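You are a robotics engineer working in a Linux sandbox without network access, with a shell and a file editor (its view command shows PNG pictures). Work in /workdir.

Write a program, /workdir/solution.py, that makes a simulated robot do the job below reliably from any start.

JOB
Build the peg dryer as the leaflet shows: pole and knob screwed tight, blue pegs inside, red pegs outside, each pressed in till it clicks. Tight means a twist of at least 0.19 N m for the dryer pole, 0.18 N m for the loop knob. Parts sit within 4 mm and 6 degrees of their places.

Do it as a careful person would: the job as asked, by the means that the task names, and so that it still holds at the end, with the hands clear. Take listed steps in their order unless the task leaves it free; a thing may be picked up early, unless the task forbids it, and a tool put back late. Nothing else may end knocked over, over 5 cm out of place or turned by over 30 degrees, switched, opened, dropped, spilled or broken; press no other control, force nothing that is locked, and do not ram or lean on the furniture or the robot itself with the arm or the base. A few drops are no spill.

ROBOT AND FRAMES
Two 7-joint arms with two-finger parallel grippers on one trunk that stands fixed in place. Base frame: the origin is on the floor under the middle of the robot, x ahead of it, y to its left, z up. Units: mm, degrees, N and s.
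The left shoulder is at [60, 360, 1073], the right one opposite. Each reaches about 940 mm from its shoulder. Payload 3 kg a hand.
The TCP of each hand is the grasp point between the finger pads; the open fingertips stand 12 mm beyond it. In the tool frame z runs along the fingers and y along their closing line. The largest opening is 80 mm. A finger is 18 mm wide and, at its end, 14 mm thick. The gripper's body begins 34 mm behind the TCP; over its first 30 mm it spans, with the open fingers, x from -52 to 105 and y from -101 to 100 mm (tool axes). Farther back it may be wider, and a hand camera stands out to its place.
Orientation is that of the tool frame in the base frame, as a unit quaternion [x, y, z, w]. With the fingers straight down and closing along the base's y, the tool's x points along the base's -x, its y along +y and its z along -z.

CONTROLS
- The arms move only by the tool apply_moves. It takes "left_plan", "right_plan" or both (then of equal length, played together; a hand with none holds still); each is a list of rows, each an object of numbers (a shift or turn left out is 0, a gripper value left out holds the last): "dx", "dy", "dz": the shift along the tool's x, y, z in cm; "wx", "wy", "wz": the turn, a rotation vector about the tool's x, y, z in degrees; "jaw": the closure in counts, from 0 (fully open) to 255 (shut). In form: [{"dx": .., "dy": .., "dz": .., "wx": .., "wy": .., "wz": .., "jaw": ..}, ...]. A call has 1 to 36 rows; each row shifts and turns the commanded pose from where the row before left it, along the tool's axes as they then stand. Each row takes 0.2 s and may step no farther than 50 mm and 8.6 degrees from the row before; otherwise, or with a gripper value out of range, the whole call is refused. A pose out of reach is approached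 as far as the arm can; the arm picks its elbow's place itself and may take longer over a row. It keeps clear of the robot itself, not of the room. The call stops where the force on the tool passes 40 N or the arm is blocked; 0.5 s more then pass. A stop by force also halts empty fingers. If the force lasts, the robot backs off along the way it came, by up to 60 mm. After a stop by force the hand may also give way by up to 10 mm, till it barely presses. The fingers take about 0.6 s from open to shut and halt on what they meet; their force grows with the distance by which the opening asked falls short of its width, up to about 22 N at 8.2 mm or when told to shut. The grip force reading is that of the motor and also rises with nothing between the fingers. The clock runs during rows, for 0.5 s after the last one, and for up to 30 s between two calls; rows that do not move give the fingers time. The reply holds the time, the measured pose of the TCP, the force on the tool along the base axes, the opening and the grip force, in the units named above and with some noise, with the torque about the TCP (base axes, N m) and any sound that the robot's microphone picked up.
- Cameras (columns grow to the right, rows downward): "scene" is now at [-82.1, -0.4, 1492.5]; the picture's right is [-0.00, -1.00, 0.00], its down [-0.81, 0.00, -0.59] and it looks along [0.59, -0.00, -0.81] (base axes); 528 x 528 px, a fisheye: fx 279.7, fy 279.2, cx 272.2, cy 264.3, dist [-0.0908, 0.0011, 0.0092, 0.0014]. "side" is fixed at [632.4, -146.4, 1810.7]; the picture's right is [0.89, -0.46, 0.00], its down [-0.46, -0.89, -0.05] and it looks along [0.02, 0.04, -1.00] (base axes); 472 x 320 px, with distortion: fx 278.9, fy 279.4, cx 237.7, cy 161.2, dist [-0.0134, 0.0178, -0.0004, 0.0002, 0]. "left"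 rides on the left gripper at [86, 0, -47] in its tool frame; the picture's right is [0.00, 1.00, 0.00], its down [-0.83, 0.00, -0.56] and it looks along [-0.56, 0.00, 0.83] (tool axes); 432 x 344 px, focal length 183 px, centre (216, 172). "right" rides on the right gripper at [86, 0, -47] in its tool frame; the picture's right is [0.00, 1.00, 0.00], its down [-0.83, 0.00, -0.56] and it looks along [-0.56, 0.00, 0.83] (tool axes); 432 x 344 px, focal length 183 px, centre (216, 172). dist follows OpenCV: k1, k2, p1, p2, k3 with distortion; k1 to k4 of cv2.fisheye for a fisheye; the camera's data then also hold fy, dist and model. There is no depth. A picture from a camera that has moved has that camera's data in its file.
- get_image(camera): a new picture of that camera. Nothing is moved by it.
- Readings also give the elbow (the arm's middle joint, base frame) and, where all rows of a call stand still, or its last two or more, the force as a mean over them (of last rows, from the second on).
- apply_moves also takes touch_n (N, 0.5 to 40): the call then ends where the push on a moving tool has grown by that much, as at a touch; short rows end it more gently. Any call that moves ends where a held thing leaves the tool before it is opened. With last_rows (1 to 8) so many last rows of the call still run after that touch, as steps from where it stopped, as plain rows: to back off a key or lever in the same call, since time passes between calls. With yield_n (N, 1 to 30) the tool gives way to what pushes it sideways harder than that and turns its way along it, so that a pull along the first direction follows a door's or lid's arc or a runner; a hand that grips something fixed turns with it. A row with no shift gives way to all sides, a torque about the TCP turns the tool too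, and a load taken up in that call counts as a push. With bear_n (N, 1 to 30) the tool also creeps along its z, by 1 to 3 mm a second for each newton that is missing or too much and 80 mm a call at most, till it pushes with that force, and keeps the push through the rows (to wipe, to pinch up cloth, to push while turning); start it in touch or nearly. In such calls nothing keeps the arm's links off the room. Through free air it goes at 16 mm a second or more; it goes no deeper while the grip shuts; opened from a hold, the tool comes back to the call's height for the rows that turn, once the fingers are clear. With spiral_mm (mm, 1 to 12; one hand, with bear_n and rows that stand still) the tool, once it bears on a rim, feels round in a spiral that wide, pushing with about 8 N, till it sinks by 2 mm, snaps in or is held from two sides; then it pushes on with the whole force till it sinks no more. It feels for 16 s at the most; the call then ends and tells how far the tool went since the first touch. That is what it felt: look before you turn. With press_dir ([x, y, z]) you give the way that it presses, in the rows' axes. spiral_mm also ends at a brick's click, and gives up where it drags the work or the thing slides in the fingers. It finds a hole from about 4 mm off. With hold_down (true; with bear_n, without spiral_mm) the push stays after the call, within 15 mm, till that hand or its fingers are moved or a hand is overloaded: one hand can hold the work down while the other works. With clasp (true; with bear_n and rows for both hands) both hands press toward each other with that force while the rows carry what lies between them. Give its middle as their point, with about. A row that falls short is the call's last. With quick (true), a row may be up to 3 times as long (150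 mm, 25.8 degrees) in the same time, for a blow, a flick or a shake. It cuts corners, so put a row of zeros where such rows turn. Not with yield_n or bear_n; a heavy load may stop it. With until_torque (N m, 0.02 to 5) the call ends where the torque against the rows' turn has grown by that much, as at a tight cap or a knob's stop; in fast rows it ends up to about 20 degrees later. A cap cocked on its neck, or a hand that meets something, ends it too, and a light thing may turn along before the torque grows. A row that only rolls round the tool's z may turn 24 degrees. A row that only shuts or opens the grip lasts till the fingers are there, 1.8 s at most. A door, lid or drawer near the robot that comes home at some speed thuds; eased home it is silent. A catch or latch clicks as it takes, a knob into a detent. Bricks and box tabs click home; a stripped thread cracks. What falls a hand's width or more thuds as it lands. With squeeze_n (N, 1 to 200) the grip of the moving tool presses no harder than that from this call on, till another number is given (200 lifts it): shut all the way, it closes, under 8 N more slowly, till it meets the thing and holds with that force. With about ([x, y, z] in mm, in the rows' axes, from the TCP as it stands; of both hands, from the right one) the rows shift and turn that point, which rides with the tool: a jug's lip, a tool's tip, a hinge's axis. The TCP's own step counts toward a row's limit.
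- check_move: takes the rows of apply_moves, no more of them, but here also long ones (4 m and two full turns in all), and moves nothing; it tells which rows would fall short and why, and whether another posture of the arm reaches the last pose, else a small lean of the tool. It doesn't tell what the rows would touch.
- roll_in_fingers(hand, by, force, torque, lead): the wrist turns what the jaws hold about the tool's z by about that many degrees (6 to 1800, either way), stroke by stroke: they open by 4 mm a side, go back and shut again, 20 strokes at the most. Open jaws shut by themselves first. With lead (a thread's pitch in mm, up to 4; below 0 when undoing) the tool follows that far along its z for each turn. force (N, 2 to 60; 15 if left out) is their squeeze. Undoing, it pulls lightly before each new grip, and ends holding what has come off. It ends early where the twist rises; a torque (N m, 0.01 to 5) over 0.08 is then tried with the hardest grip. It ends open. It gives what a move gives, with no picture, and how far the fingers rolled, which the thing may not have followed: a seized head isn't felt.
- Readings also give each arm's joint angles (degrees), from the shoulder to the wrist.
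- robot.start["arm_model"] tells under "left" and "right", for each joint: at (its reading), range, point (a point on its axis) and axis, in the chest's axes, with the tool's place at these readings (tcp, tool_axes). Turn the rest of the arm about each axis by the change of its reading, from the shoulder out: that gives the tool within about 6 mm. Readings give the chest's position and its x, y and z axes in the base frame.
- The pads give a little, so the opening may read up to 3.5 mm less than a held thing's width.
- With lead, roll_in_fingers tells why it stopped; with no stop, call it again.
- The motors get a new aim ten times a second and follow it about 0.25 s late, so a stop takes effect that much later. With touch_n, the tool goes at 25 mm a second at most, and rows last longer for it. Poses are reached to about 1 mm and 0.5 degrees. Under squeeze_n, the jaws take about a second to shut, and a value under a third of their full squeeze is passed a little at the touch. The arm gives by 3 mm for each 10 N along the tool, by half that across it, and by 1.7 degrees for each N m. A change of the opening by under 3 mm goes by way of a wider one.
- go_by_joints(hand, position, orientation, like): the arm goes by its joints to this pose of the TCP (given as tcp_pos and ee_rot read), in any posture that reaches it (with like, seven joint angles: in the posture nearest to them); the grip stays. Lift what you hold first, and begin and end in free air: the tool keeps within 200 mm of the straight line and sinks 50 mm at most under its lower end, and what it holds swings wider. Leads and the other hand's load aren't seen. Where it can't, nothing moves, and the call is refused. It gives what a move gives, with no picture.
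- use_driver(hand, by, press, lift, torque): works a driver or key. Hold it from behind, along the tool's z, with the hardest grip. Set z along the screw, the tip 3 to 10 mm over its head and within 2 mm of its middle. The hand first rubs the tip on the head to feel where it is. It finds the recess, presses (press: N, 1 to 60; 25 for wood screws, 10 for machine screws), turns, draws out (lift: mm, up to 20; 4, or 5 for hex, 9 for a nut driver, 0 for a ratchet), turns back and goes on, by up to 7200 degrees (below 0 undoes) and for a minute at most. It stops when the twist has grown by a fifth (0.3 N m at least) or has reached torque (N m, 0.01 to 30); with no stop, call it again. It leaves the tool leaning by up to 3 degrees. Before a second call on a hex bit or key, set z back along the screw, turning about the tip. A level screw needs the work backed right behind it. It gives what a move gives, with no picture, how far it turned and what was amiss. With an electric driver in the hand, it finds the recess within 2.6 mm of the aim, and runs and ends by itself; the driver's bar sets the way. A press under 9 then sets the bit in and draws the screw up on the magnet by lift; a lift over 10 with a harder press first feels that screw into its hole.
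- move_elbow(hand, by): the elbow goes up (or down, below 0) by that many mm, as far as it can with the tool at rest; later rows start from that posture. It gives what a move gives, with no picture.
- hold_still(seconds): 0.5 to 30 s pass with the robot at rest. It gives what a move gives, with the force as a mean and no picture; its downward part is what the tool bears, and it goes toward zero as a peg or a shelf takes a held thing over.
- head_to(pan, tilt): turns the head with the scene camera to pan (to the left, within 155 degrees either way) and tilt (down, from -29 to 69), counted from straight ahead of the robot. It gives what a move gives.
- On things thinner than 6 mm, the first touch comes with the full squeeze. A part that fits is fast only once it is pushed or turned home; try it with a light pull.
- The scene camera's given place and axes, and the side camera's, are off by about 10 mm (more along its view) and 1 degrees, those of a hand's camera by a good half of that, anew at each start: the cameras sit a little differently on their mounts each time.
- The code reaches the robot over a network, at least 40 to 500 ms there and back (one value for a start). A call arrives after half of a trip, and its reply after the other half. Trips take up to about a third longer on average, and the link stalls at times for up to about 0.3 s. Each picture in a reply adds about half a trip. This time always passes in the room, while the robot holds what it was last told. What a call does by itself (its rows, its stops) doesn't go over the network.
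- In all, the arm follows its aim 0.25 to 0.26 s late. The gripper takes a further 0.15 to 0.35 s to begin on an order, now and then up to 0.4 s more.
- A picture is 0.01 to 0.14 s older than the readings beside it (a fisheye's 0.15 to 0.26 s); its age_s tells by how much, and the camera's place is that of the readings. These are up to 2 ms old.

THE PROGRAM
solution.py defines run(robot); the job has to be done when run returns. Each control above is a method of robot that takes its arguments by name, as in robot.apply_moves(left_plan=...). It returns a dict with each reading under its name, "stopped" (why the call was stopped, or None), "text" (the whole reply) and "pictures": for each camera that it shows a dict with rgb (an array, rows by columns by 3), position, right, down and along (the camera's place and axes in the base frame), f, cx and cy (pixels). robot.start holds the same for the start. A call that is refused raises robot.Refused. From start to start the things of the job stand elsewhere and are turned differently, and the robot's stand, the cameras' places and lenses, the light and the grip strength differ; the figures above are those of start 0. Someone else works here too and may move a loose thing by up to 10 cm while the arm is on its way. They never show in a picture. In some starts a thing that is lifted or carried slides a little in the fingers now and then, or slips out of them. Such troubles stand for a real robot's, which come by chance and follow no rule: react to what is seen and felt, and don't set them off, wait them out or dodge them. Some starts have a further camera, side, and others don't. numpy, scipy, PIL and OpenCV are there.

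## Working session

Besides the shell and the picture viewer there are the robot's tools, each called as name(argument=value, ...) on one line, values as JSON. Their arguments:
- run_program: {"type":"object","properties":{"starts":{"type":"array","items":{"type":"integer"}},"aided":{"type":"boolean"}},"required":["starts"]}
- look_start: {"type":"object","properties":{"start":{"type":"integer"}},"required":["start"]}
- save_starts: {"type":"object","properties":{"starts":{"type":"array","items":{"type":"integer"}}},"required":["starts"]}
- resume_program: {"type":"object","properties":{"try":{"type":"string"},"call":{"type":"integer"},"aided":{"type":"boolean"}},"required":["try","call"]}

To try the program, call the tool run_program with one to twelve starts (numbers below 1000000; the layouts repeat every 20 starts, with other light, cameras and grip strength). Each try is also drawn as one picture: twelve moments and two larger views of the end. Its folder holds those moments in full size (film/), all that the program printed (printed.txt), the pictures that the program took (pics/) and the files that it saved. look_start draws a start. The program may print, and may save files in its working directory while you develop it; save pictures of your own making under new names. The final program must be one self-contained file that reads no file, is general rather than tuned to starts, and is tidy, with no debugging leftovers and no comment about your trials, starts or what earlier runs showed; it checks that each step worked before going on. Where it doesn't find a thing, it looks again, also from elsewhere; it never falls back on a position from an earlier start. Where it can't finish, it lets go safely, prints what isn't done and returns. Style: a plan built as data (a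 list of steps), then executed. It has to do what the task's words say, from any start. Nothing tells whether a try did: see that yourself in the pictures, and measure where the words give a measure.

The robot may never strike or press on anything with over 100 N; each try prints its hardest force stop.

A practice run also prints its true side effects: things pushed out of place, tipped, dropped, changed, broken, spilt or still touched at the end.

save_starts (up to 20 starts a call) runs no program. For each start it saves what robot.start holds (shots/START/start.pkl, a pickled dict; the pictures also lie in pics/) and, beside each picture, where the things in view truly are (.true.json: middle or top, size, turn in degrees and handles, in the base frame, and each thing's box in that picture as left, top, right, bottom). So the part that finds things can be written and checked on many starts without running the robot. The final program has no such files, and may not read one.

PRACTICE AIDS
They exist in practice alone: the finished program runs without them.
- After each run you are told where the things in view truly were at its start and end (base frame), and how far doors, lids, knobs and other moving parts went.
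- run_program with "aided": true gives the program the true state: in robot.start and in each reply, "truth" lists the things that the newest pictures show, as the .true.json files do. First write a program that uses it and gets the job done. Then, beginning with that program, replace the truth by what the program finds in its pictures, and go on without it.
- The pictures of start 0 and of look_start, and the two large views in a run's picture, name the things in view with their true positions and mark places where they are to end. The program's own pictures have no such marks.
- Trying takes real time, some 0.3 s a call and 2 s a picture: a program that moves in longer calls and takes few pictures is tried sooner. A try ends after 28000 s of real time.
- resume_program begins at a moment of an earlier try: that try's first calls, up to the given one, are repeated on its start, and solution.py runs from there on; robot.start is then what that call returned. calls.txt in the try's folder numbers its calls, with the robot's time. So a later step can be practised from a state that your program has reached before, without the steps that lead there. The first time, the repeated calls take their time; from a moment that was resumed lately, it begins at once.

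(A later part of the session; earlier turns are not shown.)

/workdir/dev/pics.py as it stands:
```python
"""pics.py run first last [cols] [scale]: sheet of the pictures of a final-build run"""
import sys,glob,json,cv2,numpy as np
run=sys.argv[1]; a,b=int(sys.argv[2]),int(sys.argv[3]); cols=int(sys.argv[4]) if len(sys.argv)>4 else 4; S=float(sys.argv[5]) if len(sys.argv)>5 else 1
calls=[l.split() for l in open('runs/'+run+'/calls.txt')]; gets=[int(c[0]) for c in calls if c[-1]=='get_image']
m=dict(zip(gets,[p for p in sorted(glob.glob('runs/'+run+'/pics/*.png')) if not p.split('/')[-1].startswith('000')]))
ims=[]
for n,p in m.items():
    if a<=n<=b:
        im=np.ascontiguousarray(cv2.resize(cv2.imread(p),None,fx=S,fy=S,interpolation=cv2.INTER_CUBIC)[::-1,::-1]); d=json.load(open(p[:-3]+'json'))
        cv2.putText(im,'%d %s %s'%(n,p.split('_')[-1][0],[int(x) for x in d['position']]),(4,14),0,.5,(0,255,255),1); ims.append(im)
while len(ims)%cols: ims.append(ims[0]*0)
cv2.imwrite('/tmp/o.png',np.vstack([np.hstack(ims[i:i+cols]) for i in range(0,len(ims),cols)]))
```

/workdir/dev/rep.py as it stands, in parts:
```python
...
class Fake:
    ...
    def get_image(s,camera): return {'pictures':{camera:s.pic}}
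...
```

View /workdir/runs/035_start131/film.png

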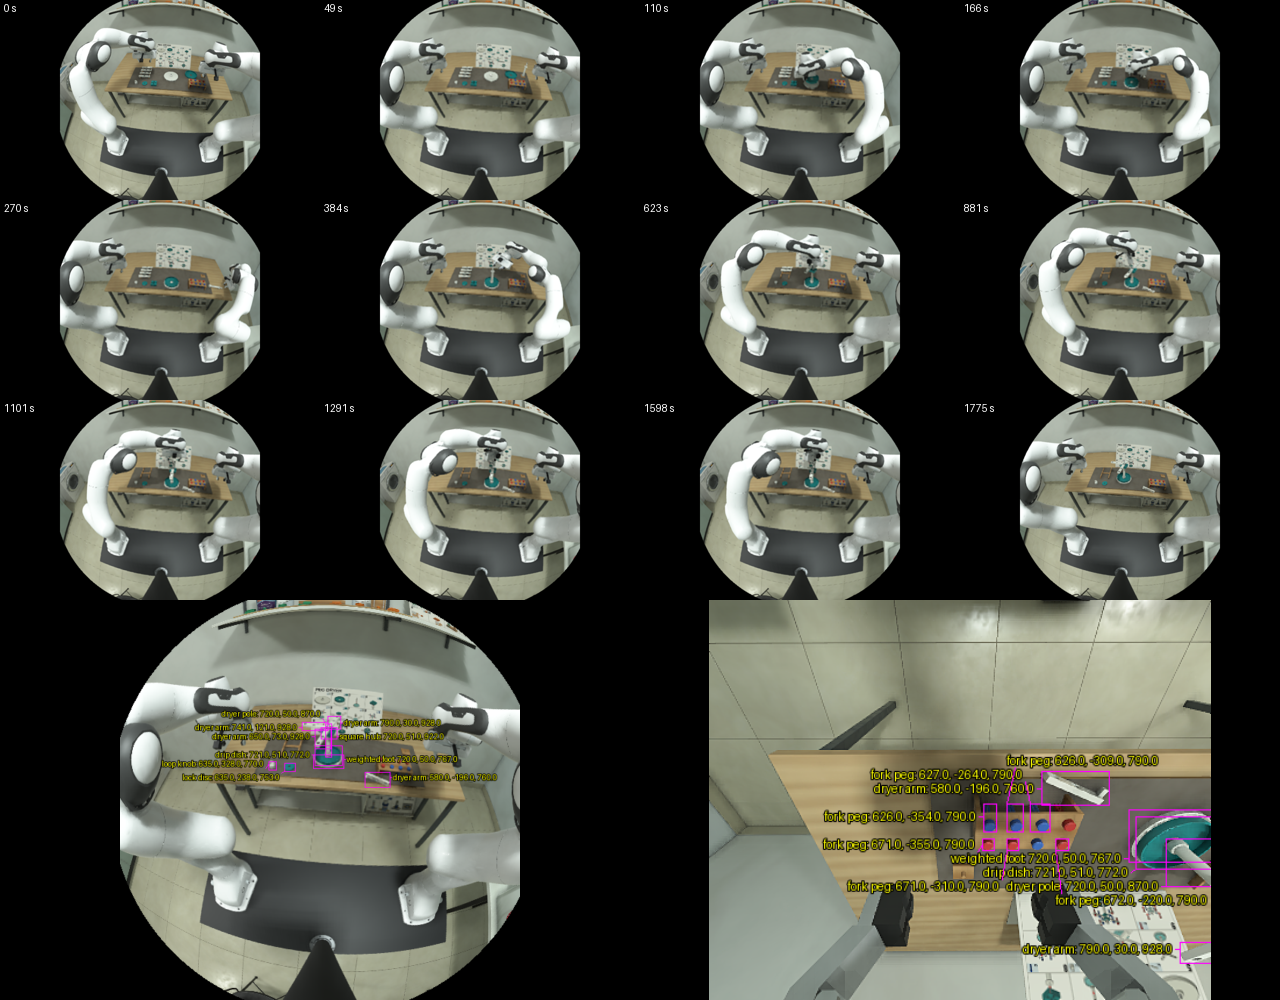

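```bash
cd /workdir; cat src/d_parts.py
```

```text
# ----------------------------------------------------------------------------------------
# The parts: how they lie, how they are gripped and where they go

MOST_LEAN = 62

# By how much the fingers may be askew to a part that they will turn straight as they shut.
SKEWS = (0, -25, 25, -50, 50)

# How the fingers take a resting part: its width there, the point of the part over which they close, the height
# of their tips above the part's lowest point, the hand's yaws, skews and sideways lean, and what that grip costs.
Pinch = namedtuple("Pinch", "width point tips yaws skews roll cost", defaults=[(0,), (0,), 0, 0])

# A way in which a part rests on a level surface: how often it must be laid down anew before it can go to its
# seat, how it is turned, its pinches, the hand's pitch for taking it on, and the slants at which it may be let go.
Rest = namedtuple("Rest", "stage turned pinches onward slants", defaults=[(), 0, (0,)])

# How many there are, how high above the table they wait, the turn after which a grip repeats,
# how far the hand may lean at the seat, and the rests.
Kind = namedtuple("Kind", "count stand period lean rests")

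UPRIGHT, AXIS, BOTH_WAYS, CROSSWISE = np.eye(4), (0, 0, 0), (0, 180), (90, 270)
PEG_KIND = Kind(4, 8, 0, 32, [
    Rest(0, UPRIGHT, [Pinch(20, AXIS, 57.5)], slants=()),
    Rest(1, turn(y=85.1), [Pinch(20, (0, 0, 62), 1.5, BOTH_WAYS),
                           Pinch(12.5, (0, 0, 33), 1.5, BOTH_WAYS, SKEWS, cost=30),
                           Pinch(66, (0, 0, 33), 1, CROSSWISE, cost=60)], -45),
    Rest(2, turn(y=180), [Pinch(12, AXIS, 42)], -45, ())])
KINDS = {
    "foot": Kind(1, 0, 0, 32, [Rest(0, UPRIGHT, [Pinch(28, AXIS, 15.5)])]),
    "dish": Kind(1, 0, 0, 32, [Rest(0, UPRIGHT, [Pinch(3.5, (0, 68.2, 0), 4.5, BOTH_WAYS)])]),
    "pole": Kind(1, 8, 0, 12, [
        Rest(0, UPRIGHT, [Pinch(12, AXIS, 157)]),
        Rest(1, turn(y=89.1), [Pinch(12, (0, 0, 166), 2, BOTH_WAYS, SKEWS),
                               *[Pinch(22, (0, 0, z), 4, BOTH_WAYS, SKEWS, cost=40) for z in (35, 85)]], -45)]),
    "hub": Kind(1, 0, 90, 32, [
        Rest(0, UPRIGHT, [Pinch(56, AXIS, 14.5)], slants=(0, 15, 30)),
        Rest(1, turn(y=90), [Pinch(56, (0, 0, 16), 24, BOTH_WAYS),
                             Pinch(22, (0, 0, 11), 36, CROSSWISE, SKEWS, cost=40)], -45)]),
    "arm": Kind(4, 3, 360, 12, [
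        Rest(0, UPRIGHT, [Pinch(22, (18, 0, 0), 20), Pinch(22, (18, 0, 0), 20, (180,), cost=25),
                          *[Pinch(24.5, (50, 0, 0), 15, BOTH_WAYS, roll=roll, cost=40) for roll in (-16, 16)],
                          *[Pinch(22, (x, 0, 0), 20, BOTH_WAYS, SKEWS, cost=60) for x in (18, 78)]], slants=()),
        Rest(0, turn(y=8.7)),
        Rest(1, turn(y=90), [Pinch(22, (22, 0, 30), 79, (180, 0))], 45),
        *[Rest(2, turn(x=side), [Pinch(12, (x, 0, 23), 2, (180, 0), SKEWS) for x in (25, 78)], -45)
          for side in (-90, 90)],
        Rest(2, turn(x=180), [Pinch(22, (x, 0, 23), 1.5, (180, 0), SKEWS) for x in (25, 78)], -45)]),
    "disc": Kind(1, 0, 0, 32, [
        Rest(0, UPRIGHT, [Pinch(54, AXIS, 1.5)], slants=(0, 15, 30)),
        Rest(1, turn(y=90), [Pinch(54, (0, 0, 8), 16, BOTH_WAYS),
                             Pinch(8, (0, 0, 4.5), 38, CROSSWISE, cost=40)], -45)]),
    "knob": Kind(1, 0, 0, 12, [
        Rest(0, UPRIGHT, [Pinch(30, AXIS, 3)], slants=(0, 15, 30)),
        Rest(1, turn(y=90), [Pinch(30, (0, 0, 12), 3, BOTH_WAYS, SKEWS[:3]),
                             Pinch(43, (0, 0, 21.5), 6, CROSSWISE, cost=60)], -45),
        *[Rest(1, turn(y=90) @ turn(z=angle), slants=()) for angle in (45, 90, 135)]]),
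    "blue peg": PEG_KIND,
    "red peg": PEG_KIND,
}

# A way to take a part: what it costs, the tool's pose in the part's frame once the fingers are shut and before,
# and how far apart they are then and before.
Grasp = namedtuple("Grasp", "cost pose approach width opening")


def opening_for(width):
    return min(80, width + (16 if width > 5 else 22))


def grounded(kind, turned):
    """The pose of a part that is turned that way and lies on the plane z = 0, over the origin."""
    points = moved(turned, SHAPES[kind].points)
    middle = (points.min(0) + points.max(0)) / 2
    return shift(-middle[0], -middle[1], 0 if np.allclose(turned, UPRIGHT) else -points[:, 2].min()) @ turned


@functools.lru_cache(None)
def rest_grasps(kind, index, onward):
    """The grasps for one of a kind's rests that keep the hand clear of the part; with onward, just the usual one."""
    rest, found = KINDS[kind].rests[index], []
    part = Body(kind, grounded(kind, rest.turned))
    choices = [(pinch, *choice) for pinch in rest.pinches
               for choice in itertools.product(pinch.yaws, pinch.skews, steps(60 * (not pinch.roll), 15))]
    for pinch, yaw, skew, pitch in [(*choices[0][:3], rest.onward)] if onward else choices:
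        x, y, _ = place_of(part.pose @ shift(*pinch.point))
        height = pinch.tips + 12 * np.cos(np.radians(pitch)) + 9 * abs(np.sin(np.radians(pitch)))
        tool, approach = (shift(x, y, height) @ turn(x=pinch.roll) @ down(yaw + angle, pitch) for angle in (0, skew))
        opening = opening_for((pinch.width + 24 * abs(np.sin(np.radians(skew)))) / np.cos(np.radians(skew)))
        fingers = fingers_at(approach, max(pinch.width + 6, opening - 10))
        if part.clearance([palm_at(tool), palm_at(approach), fingers]) > 1:
            cost = pinch.cost + abs(pitch - rest.onward) * (0.8 if pitch >= rest.onward else 1.2) + 2 * abs(skew)
            found.append(Grasp(cost, inv(part.pose) @ tool, inv(part.pose) @ approach, pinch.width, opening))
    return found


def rest_of(part):
    """Which of its kind's rests the part is nearest to, and the turns about its own axis that match the two."""
    kind, up = KINDS[part.kind], part.pose[2, :3]
    level = turn(z=np.degrees(np.arctan2(up[1], up[0]))) if kind.period == 0 and tilt_of(part.pose) > 1 else UPRIGHT
    matches = [(angle_between(up, (level @ spin)[:3, :3] @ rest.turned[2, :3]), index, level @ spin)
               for index, rest in enumerate(kind.rests) if rest.pinches for spin in spins(kind.period)]
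    least, best, _ = min(matches, key=lambda match: match[0])
    return best, [spin for angle, index, spin in matches if index == best and angle < least + 1]


def grasps(part, onward=False):
    index, turns = rest_of(part)
    return [grasp._replace(pose=spin @ grasp.pose, approach=spin @ grasp.approach)
            for spin in turns for grasp in rest_grasps(part.kind, index, onward)]


def attitudes(kind, hold, stage):
    """How a part that is held so can be laid down in a rest of that stage: the slant, and the part's pose over
    the origin when it is let go and when it has settled."""
    found = []
    for rest in KINDS[kind].rests:
        poses = [rest.turned @ spin for spin in spins(KINDS[kind].period)]
        turned = min(poses, key=lambda pose: lean_of(pose @ inv(hold)))
        for slant in rest.slants if rest.stage == stage else ():
            tool = min((turned @ inv(hold) @ turn(y=angle) for angle in (-slant, slant)), key=lean_of)
            if lean_of(tool) < MOST_LEAN:
                found.append((slant, grounded(kind, tool @ hold), grounded(kind, turned)))
    return found


# A part's place on the dryer: the part it goes on, the pose of the opening in that part's frame, how far the new
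# part's origin ends below that opening, how far above its end it begins to go in, how far above its end it may
# come to rest, and the pitch of its thread.
Seat = namedtuple("Seat", "name kind onto mouth depth entry play pitch", defaults=[0])

ARMS = {"arm 1": 0, "arm 2": 180, "arm 3": 90, "arm 4": 270}
SEATS = {seat.name: seat for seat in [
    Seat("foot", "foot", None, None, 0, 0, 3),
    Seat("dish", "dish", "foot", shift(z=14), 0, 22, 3),
    Seat("pole", "pole", "foot", shift(z=22), 0, 14, 9, pitch=1.5),
    Seat("hub", "hub", "pole", shift(z=182), 42, 57, 3),
    *[Seat(name, "arm", "hub", turn(z=angle) @ shift(18, 0, 22), 17, 17, 4) for name, angle in ARMS.items()],
    Seat("disc", "disc", "pole", shift(z=182), 8, 23, 2.5),
    Seat("knob", "knob", "pole", shift(z=183), 0, 14, 10, pitch=1.25),
    *[Seat("%s on %s" % (kind, name), kind, name, shift(along, 0, 29), 54, 54, 5)
      for kind, along in (("blue peg", 55), ("red peg", 101)) for name in ARMS],
]}
```

```bash
cd /workdir; python3 dev/pics.py 035_start131 316 372 5 0.85
```

```text
(no output)
```

View /tmp/o.png

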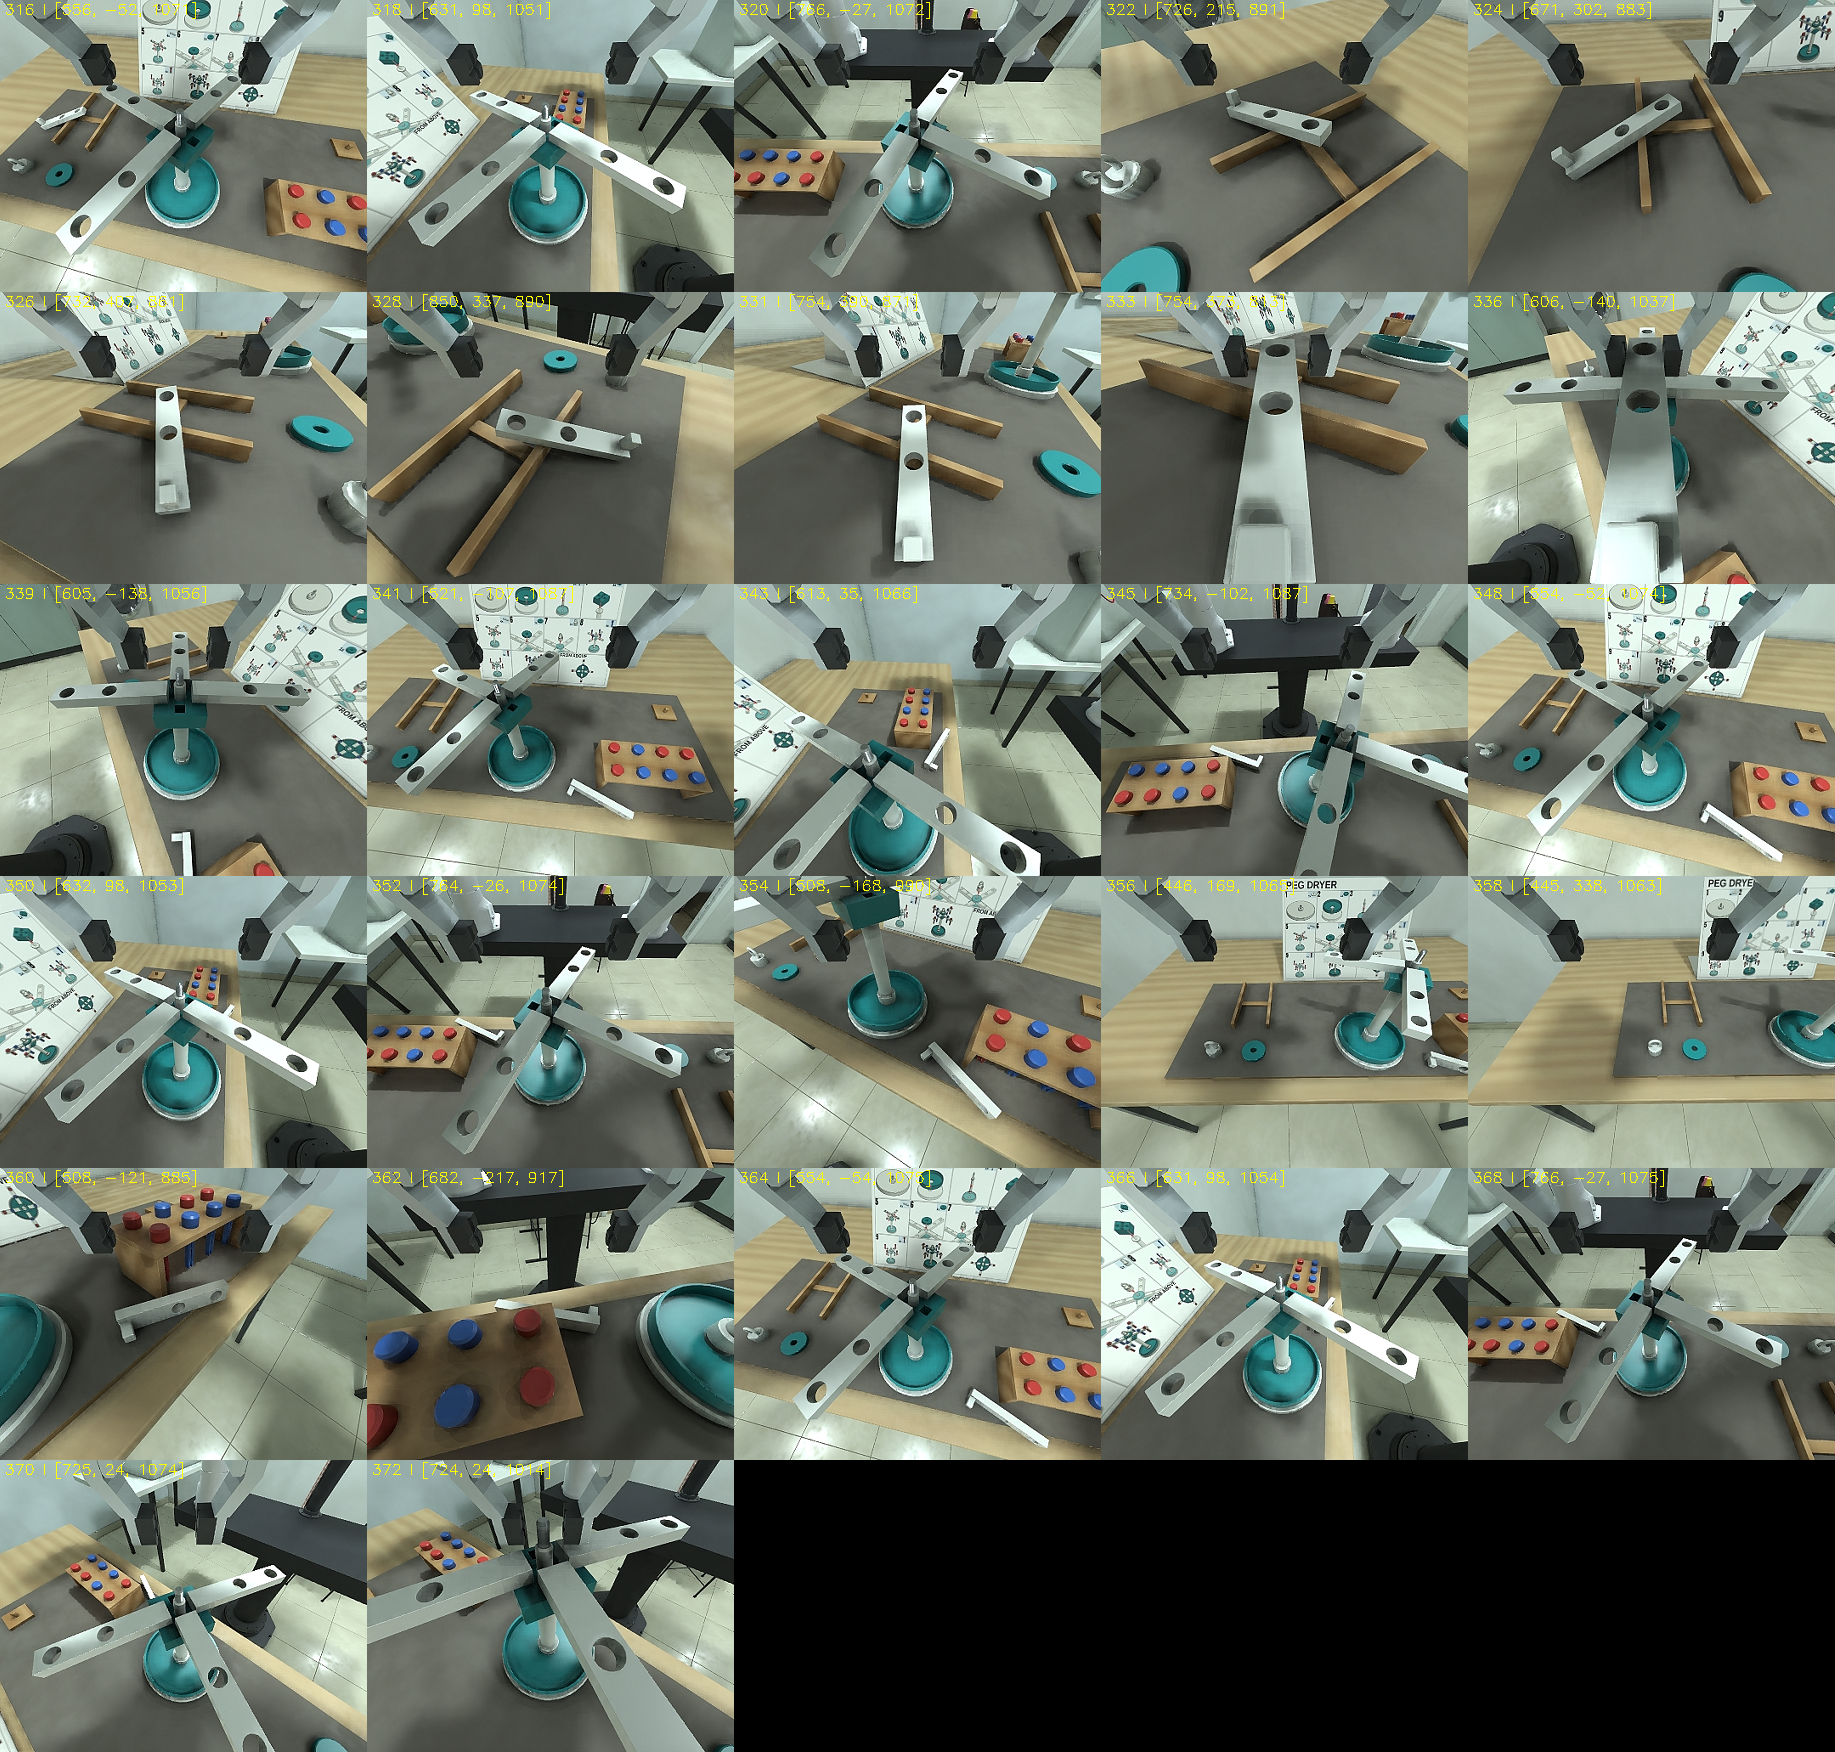

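```bash
cd /workdir; cat > solution.py <<'E'
def run(robot):
    s = robot.start
    print(s["text"])
    for t in s.get("truth") or []: print(t)
    for cam in ("left", "scene"):
        r = robot.get_image(camera=cam)
        print(cam)
        for t in r.get("truth") or []: print({k: v for k, v in t.items() if k != "box"})
E
cat src/b_vision.py | sed -n 1,215p
```

```text
# ----------------------------------------------------------------------------------------
# Vision

CAMERA = shift(85.8, 0, -47.45) @ turn(y=-34.2) @ turn(z=90)
TILE = 60
SCATTER = np.vstack([np.zeros(6), np.random.default_rng(0).normal(size=(1000, 6))]) * [1, 1, 1, 1.5, 1.5, 1.5]
Sighting = namedtuple("Sighting", "view body points pixels normals sides weights")


class View:
    """A picture of a hand camera, with the hand's pose and load at that moment."""

    def __init__(self, hand, picture, nominal):
        self.hand, self.nominal, self.tool = hand, nominal, nominal @ inv(CAMERA)
        self.load = hand.load and hand.load.copy(self.tool @ hand.hold)
        self.riders = [palm_at(self.tool), fingers_at(self.tool, hand.width)] + ([self.load] if self.load else [])
        self.focal, self.centre = picture["f"], np.array([picture["cx"], picture["cy"]]) - 0.5
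        self.rgb = cv2.GaussianBlur(np.asarray(picture["rgb"], np.float32), (0, 0), 0.6)
        self.size = np.array(self.rgb.shape[1::-1])
        red, green, blue = cv2.split(self.rgb)
        total, least, most = red + green + blue + 24, self.rgb.min(2) + 8, self.rgb.max(2) + 8
        white = (np.log(least) + least / most) / 0.35
        self.colours = {"teal": np.maximum(green - red, 0) / total / 0.12,
                        "red": np.maximum(red - 2 * green + np.minimum(blue, red / 2), 0) / total / 0.16,
                        "blue": np.maximum(blue - green, 0) / total / 0.10,
                        "white": np.maximum(white, np.float32(np.percentile(white, 12)))}

    @property
    def pose(self):
        return self.nominal @ self.hand.mount

    def project(self, points):
        local = moved(inv(self.pose), points)
        return local[..., :2] / np.maximum(local[..., 2:], 1.0) * self.focal + self.centre

    def rays(self, pixels):
        return np.c_[(pixels - self.centre) / self.focal, np.ones(len(pixels))] @ self.pose[:3, :3].T

    def inside(self, pixels, margin=3):
        return ((pixels > margin) & (pixels < self.size - 1 - margin)).all(-1)

    def sample(self, image, pixels):
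        pixels = pixels.astype(np.float32)
        return cv2.remap(image, pixels[..., 0], pixels[..., 1], cv2.INTER_LINEAR, borderMode=cv2.BORDER_REPLICATE)

    def without(self, bodies):
        """The view with the bodies painted over in the colour round them, so that they are not found again."""
        view = copy.copy(self)
        view.colours = {name: image.copy() for name, image in self.colours.items()}
        for body in bodies:
            mask = np.zeros(self.rgb.shape[:2], np.uint8)
            for solid in body.shape.solids:
                pixels = self.project(moved(body.pose, solid.edges(np.full(3, 1e3))[:, :3]))
                if self.inside(pixels, -40).any():
                    cv2.fillConvexPoly(mask, cv2.convexHull(np.int32(pixels[self.inside(pixels, -40)])), 1)
            inner, outer = (cv2.dilate(mask, np.ones((size, size))) > 0 for size in (5, 11))
            if (outer & ~inner).any():
                image = view.colours[body.shape.colour]
                image[inner] = np.median(image[outer & ~inner])
        return view

    def edges(self, body, others):
        """The body's visible edge points; for each, a step of one pixel across the edge, and
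        whether that step leads out of the body's outline (1), into it (-1) or neither (0)."""
        eye = place_of(self.pose)
        local_eye = moved(inv(body.pose), eye[None])[0]
        rows = np.vstack([solid.edges(local_eye) for solid in body.shape.solids])
        points, along = moved(body.pose, rows[:, :3]), rows[:, 3:] @ body.pose[:3, :3].T
        keep = self.inside(self.project(points)) & ~body.hides(eye, points)
        points, along = points[keep], along[keep]
        across = np.cross(along, points - eye)
        across /= norm(across, axis=1)[:, None] + 1e-9
        across *= ((points - eye) @ self.pose[:3, 2])[:, None] / self.focal
        keep = np.ones(len(points), bool)
        for other in [*others, *self.riders]:
            if other is not body:
                for side in (-2, 2) if other.kind == "gripper" else (0,):
                    keep &= ~other.hides(eye, points + side * across)
        points, across = points[keep], across[keep]
        sides = body.hides(eye, points - 1.5 * across, True).astype(int) - body.hides(eye, points + 1.5 * across, True)
        return points, across, sides

    def scores(self, body, others, moves, width, by_colour=True):
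        """How well the picture shows the body after each of the moves (up to 1), judged by the contrast
        width mm to both sides of its edges: in its own colour along the outline, or in any colour."""
        points, across, sides = self.edges(body, others)
        if by_colour:
            points, across = points[sides != 0], (across * sides[:, None])[sides != 0]
        if len(points) < 10:
            return np.zeros(len(moves))
        across = across * np.maximum(1.3, width / norm(across, axis=1))[:, None]
        every = len(points) // (60 if by_colour else 120) + 1
        inner, outer = (self.project(moved(moves, (points + s * across)[::every])) for s in (-1, 1))
        if by_colour:
            image = self.colours[body.shape.colour]
            contrast = np.clip(self.sample(image, inner) - self.sample(image, outer), -1, 1)
        else:
            a, b = self.sample(self.rgb, inner), self.sample(self.rgb, outer)
            contrast = np.tanh(norm(a - b, axis=2) / (0.1 * (a + b).mean(2) + 12))
        return (contrast * self.inside(inner)).mean(1)

    def shows(self, body, others):
        """The share of the body that is in the picture and not behind the hand or another part."""
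        points, eye = body.points[::4], place_of(self.pose)
        seen = self.inside(self.project(points))
        for other in [other for other in others if other.shape.colour] + self.riders:
            if other is not body:
                seen &= ~other.hides(eye, points)
        return seen.mean()

    def sight(self, body, others, reach):
        """Finds the body's edges in the picture, up to reach pixels from where they should be."""
        points, across, sides = self.edges(body, others)
        if not len(points):
            return None
        pixels = self.project(points)
        along = self.project(points + np.cross(across, self.rays(pixels))) - pixels
        normals = np.c_[-along[:, 1], along[:, 0]] / (norm(along, axis=1)[:, None] + 1e-9)
        normals *= np.sign((normals * (self.project(points + across) - pixels)).sum(1))[:, None]
        offsets = steps(reach + 1, 0.25)
        profile = self.sample(self.rgb, pixels[:, None] + offsets[:, None] * normals[:, None])
        slope, offsets = norm(profile[:, 4:] - profile[:, :-4], axis=2), offsets[2:-2]
        left, middle, right = slope[:, :-2], slope[:, 1:-1], slope[:, 2:]
        peaks = middle * (middle >= left) * (middle > right) * np.exp(-0.5 * (offsets[1:-1] / reach) ** 2)
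        best = np.arange(len(points)), peaks.argmax(1)
        left, middle, right = left[best], middle[best], right[best]
        found = offsets[1:-1][best[1]] + 0.125 * (left - right) / np.minimum(left - 2 * middle + right, -1e-6)
        weights = np.clip((middle - 3) / 12, 0, 1) * (peaks[best] > 0)
        return Sighting(self, body, moved(inv(body.pose), points),
                        pixels + np.where(weights > 0, found, 0)[:, None] * normals, normals, sides, weights)


def misses(sighting):
    """How far each edge point of the model lies from the edge in the picture, in pixels."""
    view, body = sighting.view, sighting.body
    return ((view.project(moved(body.pose, sighting.points)) - sighting.pixels) * sighting.normals).sum(1)


class Freedom:
    """A way in which bodies may move together: the spreads of three shifts and three turns along the
    frame's axes.  Without bodies it stands for the camera on its mount."""

    def __init__(self, bodies, frame, spread):
        self.bodies, self.frame, self.spread = bodies, frame, np.maximum(spread, 1e-3)
        self.used = np.zeros(6)

    def slopes(self, sighting, points, pull):
        if self.bodies and sighting.body not in self.bodies:
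            return np.zeros((len(points), 6))
        frame, sign = (self.frame, 1) if self.bodies else (sighting.view.pose, -1)
        axes = frame[:3, :3]
        return sign * np.hstack([pull @ axes, np.radians(np.cross(points - place_of(frame), pull) @ axes)])

    def take(self, step, hand):
        self.used += step
        motion = shift(*step[:3]) @ turn(*step[3:])
        for body in self.bodies:
            body.pose = about(self.frame, motion) @ body.pose
        if not self.bodies:
            hand.mount = hand.mount @ motion

    def scan(self, views, others, rows, width, by_colour=True, judges=None):
        """Takes the row of shifts and turns after which the pictures show the bodies best, and returns its score."""
        moves = about(self.frame, motions(rows))
        scores = np.mean([view.scores(body, others, moves, width, by_colour)
                          for view in views for body in judges or self.bodies], 0)
        best = np.argmax(scores - 0.01 * norm((self.used + rows) / self.spread, axis=1))
        self.take(rows[best], views[0].hand)
        return scores[best]


def adjust(sightings, freedoms, scale):
    """Robust least squares that lays the models' edges on the sighted ones.  Each outline may
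    also look a little swollen or shrunk."""
    count = 6 * len(freedoms)
    stiffness = np.r_[np.concatenate([f.spread for f in freedoms]), np.full(len(sightings), 0.2)] ** -2.0
    for _ in range(3):
        matrix = np.diag(stiffness)
        gradient = stiffness * np.r_[np.concatenate([f.used for f in freedoms]), np.zeros(len(sightings))]
        for index, seen in enumerate(sightings):
            camera, points = seen.view.pose, moved(seen.body.pose, seen.points)
            local = moved(inv(camera), points)
            pull = np.c_[seen.normals, -(seen.normals * local[:, :2]).sum(1) / local[:, 2]]
            pull = (pull * seen.view.focal / local[:, 2:]) @ camera[:3, :3].T
            slopes = np.zeros((len(points), len(stiffness)))
            slopes[:, :count] = np.hstack([f.slopes(seen, points, pull) for f in freedoms])
            slopes[:, count + index] = seen.sides
            error = misses(seen)
            weighted = slopes.T * seen.weights / (1 + (error / scale) ** 2) / 0.7 ** 2
            matrix += weighted @ slopes
            gradient += weighted @ error
        step = -np.linalg.solve(matrix, gradient)
        for index, freedom in enumerate(freedoms):
            freedom.take(step[6 * index:6 * index + 6], sightings[0].view.hand)


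def fit(views, bodies, freedoms, others, reaches=(3, 2, 1.5, 1.25)):
    """Refines the bodies' poses.  Returns, for each body, the share of its outline that the pictures bear out."""
    sightings = []
    for reach in reaches:
        sightings = [view.sight(body, others, reach) for view in views for body in bodies]
        sightings = [seen for seen in sightings if seen]
        if sightings:
            adjust(sightings, freedoms, reach / 3)
    support = {}
    for body in bodies:
        borne = [((np.abs(misses(s)) < 0.8) & (s.weights > 0.1))[s.sides != 0] for s in sightings if s.body is body]
        support[body] = sum(b.sum() for b in borne) / max(12, sum(len(b) for b in borne))
    return support


def sight_frame(view, point):
    """A frame at the point whose z runs along the line of sight."""
    ray = moved(inv(view.pose), point[None])[0]
    axis = np.cross([0, 0, 1], ray / norm(ray))
```

resume_program(try="035_start128", call=176, aided=true)

```text
start 128: the program ran to its end; ended at 404 s after 2 calls; force stops 0; side effects: dryer arm is still touched; picture: runs/036_start128/film.png
truly, at the start (base frame, mm): weighted foot middle [750.0, -16.0, 767.0], turned -89.0 degrees; drip dish middle [815.0, -240.0, 758.0], turned -89.0 degrees; square hub middle [616.0, 145.0, 760.0], turned -89.0 degrees; lock disc middle [614.0, 240.0, 753.0], turned -89.0 degrees; dryer arm middle [700.0, 263.0, 766.0], turned -89.0 degrees; dryer arm middle [752.0, 264.0, 766.0], turned -89.0 degrees; dryer arm middle [804.0, 265.0, 766.0], turned -89.0 degrees; dryer arm middle [856.0, 266.0, 766.0], turned -89.0 degrees; dryer pole middle [829.0, -390.0, 855.0], turned -89.0 degrees; loop knob middle [612.0, 330.0, 770.0], turned -89.0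 degrees; fork peg middle [620.0, -352.0, 790.0], turned -89.0 degrees; fork peg middle [665.0, -351.0, 790.0], turned -89.0 degrees; fork peg middle [618.0, -262.0, 790.0], turned -89.0 degrees; fork peg middle [662.0, -216.0, 790.0], turned -89.0 degrees; fork peg middle [619.0, -307.0, 790.0], turned -89.0 degrees; fork peg middle [664.0, -306.0, 790.0], turned -89.0 degrees
truly, at the end (base frame, mm): weighted foot middle [657.0, -35.0, 767.0], turned -103.0 degrees; drip dish middle [657.0, -35.0, 772.0], turned -102.0 degrees; square hub middle [656.0, -36.0, 922.0], turned -116.0 degrees; lock disc middle [614.0, 240.0, 753.0], turned -89.0 degrees; dryer arm middle [722.0, -68.0, 928.0], turned -26.0 degrees; dryer arm middle [590.0, -4.0, 928.0], turned 154.0 degrees; dryer arm middle [688.0, 30.0, 928.0], turned 64.0 degrees; dryer arm middle [804.0, 269.0, 777.0], turned -88.0 degrees; dryer pole middle [657.0, -35.0, 870.0], turned -71.0 degrees; loop knob middle [612.0, 330.0, 770.0], turned -89.0 degrees; fork peg middle [620.0, -352.0, 790.0], turned -89.0 degrees; fork peg middle [665.0, -351.0, 790.0], turned -89.0 degrees; fork peg middle [618.0, -262.0, 790.0], turned -89.0 degrees; fork peg middle [662.0, -216.0, 790.0], turned -89.0 degrees; fork peg middle [619.0, -307.0, 790.0], turned -89.0 degrees; fork peg middle [664.0, -306.0, 790.0], turned -89.0 degrees
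me': 'fork peg', 'centre': [619.0, -307.0, 790.0], 'size': [20.0, 20.0, 66.0], 'yaw': -89.0, 'tilt': 0, 'foot_top_z': [757.0, 823.0]}
{'name': 'fork peg', 'centre': [664.0, -306.0, 790.0], 'size': [20.0, 20.0, 66.0], 'yaw': -89.0, 'tilt': 0, 'foot_top_z': [757.0, 823.0]}
scene
{'name': 'weighted foot', 'centre': [657.0, -35.0, 767.0], 'size': [152.0, 152.0, 36.0], 'yaw': -103.0, 'tilt': 0, 'foot_top_z': [749.0, 785.0]}
{'name': 'drip dish', 'centre': [657.0, -35.0, 772.0], 'size': [140.0, 140.0, 18.0], 'yaw': -102.0, 'tilt': 0, 'foot_top_z': [763.0, 781.0]}
{'name': 'square hub', 'centre': [656.0, -36.0, 922.0], 'size': [56.0, 56.0, 22.0], 'yaw': -116.0, 'tilt': 0, 'foot_top_z': [911.0, 933.0]}
{'name': 'lock disc', 'centre': [614.0, 240.0, 753.0], 'size': [54.0, 54.0, 9.0], 'yaw': -89.0, 'tilt': 0, 'foot_top_z': [749.0, 758.0]}
{'name': 'dryer arm', 'centre': [722.0, -68.0, 928.0], 'size': [122.0, 22.0, 29.0], 'yaw': -26.0, 'tilt': 3, 'foot_top_z': [910.0, 946.0]}
{'name': 'dryer arm', 'centre': [590.0, -4.0, 928.0], 'size': [122.0, 22.0, 29.0], 'yaw': 154.0, 'tilt': 3, 'foot_top_z': [910.0, 946.0]}
{'name': 'dryer arm', 'centre': [688.0, 30.0, 928.0], 'size': [122.0, 22.0, 29.0], 'yaw': 64.0, 'tilt': 3, 'foot_top_z': [910.0, 946.0]}
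{'name': 'dryer arm', 'centre': [804.0, 269.0, 777.0], 'size': [122.0, 22.0, 29.0], 'yaw': -88.0, 'tilt': 0, 'foot_top_z': [762.0, 791.0]}
{'name': 'dryer pole', 'centre': [657.0, -35.0, 870.0], 'size': [36.0, 36.0, 197.0], 'yaw': -71.0, 'tilt': 0, 'foot_top_z': [771.0, 968.0]}
{'name': 'loop knob', 'centre': [612.0, 330.0, 770.0], 'size': [32.0, 30.0, 43.0], 'yaw': -89.0, 'tilt': 0, 'foot_top_z': [749.0, 791.0]}
{'name': 'fork peg', 'centre': [620.0, -352.0, 790.0], 'size': [20.0, 20.0, 66.0], 'yaw': -89.0, 'tilt': 0, 'foot_top_z': [757.0, 823.0]}
{'name': 'fork peg', 'centre': [665.0, -351.0, 790.0], 'size': [20.0, 20.0, 66.0], 'yaw': -89.0, 'tilt': 0, 'foot_top_z': [757.0, 823.0]}
{'name': 'fork peg', 'centre': [618.0, -262.0, 790.0], 'size': [20.0, 20.0, 66.0], 'yaw': -89.0, 'tilt': 0, 'foot_top_z': [757.0, 823.0]}
{'name': 'fork peg', 'centre': [662.0, -216.0, 790.0], 'size': [20.0, 20.0, 66.0], 'yaw': -89.0, 'tilt': 0, 'foot_top_z': [757.0, 823.0]}
{'name': 'fork peg', 'centre': [619.0, -307.0, 790.0], 'size': [20.0, 20.0, 66.0], 'yaw': -89.0, 'tilt': 0, 'foot_top_z': [757.0, 823.0]}
{'name': 'fork peg', 'centre': [664.0, -306.0, 790.0], 'size': [20.0, 20.0, 66.0], 'yaw': -89.0, 'tilt': 0, 'foot_top_z': [757.0, 823.0]}
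```

```bash
cd /workdir; head -30 runs/036_start128/printed.txt | cut -c1-250; cat dev/dry.py
```

```text
time: 403.6
left_tcp_pos: [802.5, 304.3, 794.6]
left_ee_rot: [0.697, 0.717, 0.001, -0.002]
left_ft_force: [0.7, -0.1, -0.8]
left_torque: [0.05, 0.0, 0.01]
left_width: 20.9
left_grip_force: 43.2
left_joint angles: [3.2, 55.9, 1.6, 73.5, -1.9, 50.7, -83.0]
left_elbow: [367.0, 338.1, 1182.1]
right_tcp_pos: [471.4, -400.5, 1048.8]
right_ee_rot: [-0.002, 1.0, -0.001, 0.0]
right_ft_force: [-0.1, -0.2, 0.6]
right_torque: [0.02, 0.05, 0.02]
right_width: 51.7
right_grip_force: 0.1
right_joint angles: [-13.5, -22.1, 7.6, 145.1, 3.4, 56.9, -8.5]
right_elbow: [19.1, -337.8, 1398.1]
left joints allow a turn about the tool's z of: [140.0, -220.0]
chest position: [0.1, -0.1, 1072.9]
chest axes: [[1.0, 0.0, -0.0001], [0.0, 1.0, 0.0], [0.0001, 0.0, 1.0]]
head pan, tilt: [10.5, 42.1]
{'name': 'weighted foot', 'centre': [657.0, -35.0, 767.0], 'size': [152.0, 152.0, 36.0], 'yaw': -103.0, 'tilt': 0, 'foot_top_z': [749.0, 785.0]}
{'name': 'drip dish', 'centre': [657.0, -35.0, 772.0], 'size': [140.0, 140.0, 18.0], 'yaw': -102.0, 'tilt': 0, 'foot_top_z': [763.0, 781.0]}
{'name': 'square hub', 'centre': [656.0, -36.0, 922.0], 'size': [56.0, 56.0, 22.0], 'yaw': -116.0, 'tilt': 0, 'foot_top_z': [911.0, 933.0]}
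{'name': 'lock disc', 'centre': [614.0, 240.0, 753.0], 'size': [54.0, 54.0, 9.0], 'yaw': -89.0, 'tilt': 0, 'foot_top_z': [749.0, 758.0]}
{'name': 'dryer arm', 'centre': [722.0, -68.0, 928.0], 'size': [122.0, 22.0, 29.0], 'yaw': -26.0, 'tilt': 3, 'foot_top_z': [910.0, 946.0]}
{'name': 'dryer arm', 'centre': [590.0, -4.0, 928.0], 'size': [122.0, 22.0, 29.0], 'yaw': 154.0, 'tilt': 3, 'foot_top_z': [910.0, 946.0]}
{'name': 'dryer arm', 'centre': [688.0, 30.0, 928.0], 'size': [122.0, 22.0, 29.0], 'yaw': 64.0, 'tilt': 3, 'foot_top_z': [910.0, 946.0]}
{'name': 'dryer arm', 'centre': [804.0, 269.0, 777.0], 'size': [122.0, 22.0, 29.0], 'yaw': -88.0, 'tilt': 0, 'foot_top_z': [762.0, 791.0]}
{'name': 'dryer pole', 'centre': [657.0, -35.0, 870.0], 'size': [36.0, 36.0, 197.0], 'yaw': -71.0, 'tilt': 0, 'foot_top_z': [771.0, 968.0]}
"""kinematic dry run with perfect perception"""
exec(open('/workdir/dev/off.py').read())
import json,copy
_st=pickle.load(open('/workdir/shots/0/start.pkl','rb'))
def layout(n):
    d=pickle.load(open('/workdir/runs/018_start2/s02.pkl','rb'))['state']['loose']
    T=json.load(open('/workdir/shots/%d/pics/000_scene.true.json'%n)); T=T if isinstance(T,list) else T['things']
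    f=[t for t in T if t['name']=='weighted foot'][0]
    M=shift(*f['centre'][:2])@turn(z=wrap(f['yaw']+90.3,90))@shift(-742.3,25.1,0)
    return [Body(k,M@p) for k,p,_ in d]
class R:
    start=_st
    class Refused(Exception): pass
VERB=False
def say(*a):
    if VERB: print('     ',*a)
class DHand(Hand):
    clock=0
    def play(s,rows,poses,**o):
        for r in rows:
            assert norm([r['dx'],r['dy'],r['dz']])<=5 and (norm([r['wx'],r['wy'],r['wz']])<=8.6 or (abs(r['wx'])+abs(r['wy'])<1e-3 and abs(r['wz'])<=24)),r
            if 'jaw' in r: s.width=max(80*(1-r['jaw']/255), s.grasp.width-1 if s.load else 0)
        m=min(s.slack(p) for p in poses)
        if m<-4:
            p=min(poses,key=s.slack); f=s.wrist(p)-s.shoulder; import traceback; print('   !! slack %.0f'%m,np.round(place_of(p)),'stretch %.0f twist %.0f wrist %.0f'%(norm(f),s.twist(p),angle_between(f,p[:3,2])),[x.name for x in traceback.extract_stack()[-6:-3]])
        DHand.clock+=0.2*len(rows)+0.9
        if s.load and len(rows)>8 and not o: say('carry',s.load.kind,'min x %.0f max z %.0f'%(min(p[0,3] for p in poses),max(p[2,3] for p in poses)))
        s.aim=s.pose=poses[-1]
        if s.load: s.load.pose=s.pose@s.hold
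        return False
    def look(s): DHand.clock+=1; return None
    def raise_elbow(s): pass
    def holds(s,w): return True
    def heard_click(s): return True
class DJob(Job):
    def __init__(s,n):
        Job.__init__(s,R); s.hands={k:DHand(R,k) for k in s.hands}; s.loose=layout(n); s.table=748.6; s.place_fixtures(); s.costs=[]; s.moves=s.carries=0
    def survey(s,kinds,marks):
        next(s.outlooks()); t=np.mean([p.middle+[0,0,p.shape.height/2] for p in s.loose if p.kind in marks],0)
        v=s.look_round(t,FOR_THE_CAMERA); say('survey views',len(v))
    def locate(s,*a): return 0
    def check_load(s,v): return True
    def track_dryer(s,*a,**k): pass
    def height_in(s,*a): return 0
    def lower(s,place):
        s.hand.path().to(place.pose@inv(s.hand.hold),pace=3).run(); s.last=place
        if place.settled is not None: s.moves+=1; say('set down',s.hand.side,s.hand.load.kind,np.round(s.hand.load.middle),'tilt %.0f -> %.0f lean %.0f'%(tilt_of(place.pose),tilt_of(place.settled),lean_of(s.hand.aim)))
        else: say('seat: lean %.0f twist %.0f slack %.0f cost %.0f'%(lean_of(s.hand.aim),s.hand.twist(s.hand.aim),s.hand.slack(s.hand.aim),s.clutter().cost([s.hand.aim],opening_for(s.hand.grasp.width))))
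    def inspect(s,kind,p):
        v=s.look_round(p,CLOSE_UP); say('close-ups',len(v)); return 1,Body(kind,s.last.settled)
    def start_thread(s,seat):
        a=min(265,s.hand.twist(s.hand.aim)+145); say('first turn %.0f'%a); s.hand.path().swing(s.hand.load.middle,a,7.5,seat.pitch).run()
    def pick(s,part,grasp):
        t=part.pose@grasp.approach; say("pick",s.hand.side,part.kind,np.round(part.middle),'tilt %.0f lean %.0f twist %.0f slack %.0f cost %.0f+%.0f lift %d'%(tilt_of(part.pose),lean_of(t),s.hand.twist(t),s.hand.slack(t),grasp.cost,s.taking(s.clutter(without=part),part,grasp),s.lift_for(part)))
        Job.pick(s,part,grasp)
    def tighten(s,name,grip):
        t=s.close_in(name,grip); T=s.axis(name)@t; say('tighten twist %.0f slack %.0f gap %.0f'%(s.hand.twist(T),s.hand.slack(T),s.clutter().arm_gap(T)))
        s.hand.path().swing(place_of(T),grip.sweep,2.5).run(); s.fast.add(name); s.let_go(grip.width)
    def carry_dryer(s,spot): s.carries+=1; say('carry dryer to',spot); Job.carry_dryer(s,spot)
    def take_stock(s,kind): raise AssertionError
_wind=Route.winding
def _w(s,m):
    t=time.time(); r=_wind(s,m); say('winding',r and len(r),'%.1fs'%(time.time()-t)); return r
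Route.winding=_w
def go(j,steps):
    for i,st in steps:
        t=time.time(); c=DHand.clock
        try:
            j.user=j.hands[st.hand]; j.centre_dryer(); j.take_over(j.hands[st.hand]); getattr(j,st.action.__name__)(**st.details)
        except Trouble as e:
            import traceback; print('   TROUBLE',i,st.title,e,[x.name for x in traceback.extract_tb(e.__traceback__)][-4:]); return False
        if VERB: print(i,st.title,'cpu %.1f clock %.0f'%(time.time()-t,DHand.clock-c))
    return True
if __name__=='__main__' and sys.argv[0].endswith('dry.py'):
    VERB=len(sys.argv)==2
    for n in map(int,sys.argv[1:]):
        j=DJob(n); DHand.clock=0; t=time.time(); ok=go(j,enumerate(PLAN)); print('layout',n,ok,'set-downs',j.moves,'clock %.0f cpu %.0f'%(DHand.clock,time.time()-t),flush=True)
```

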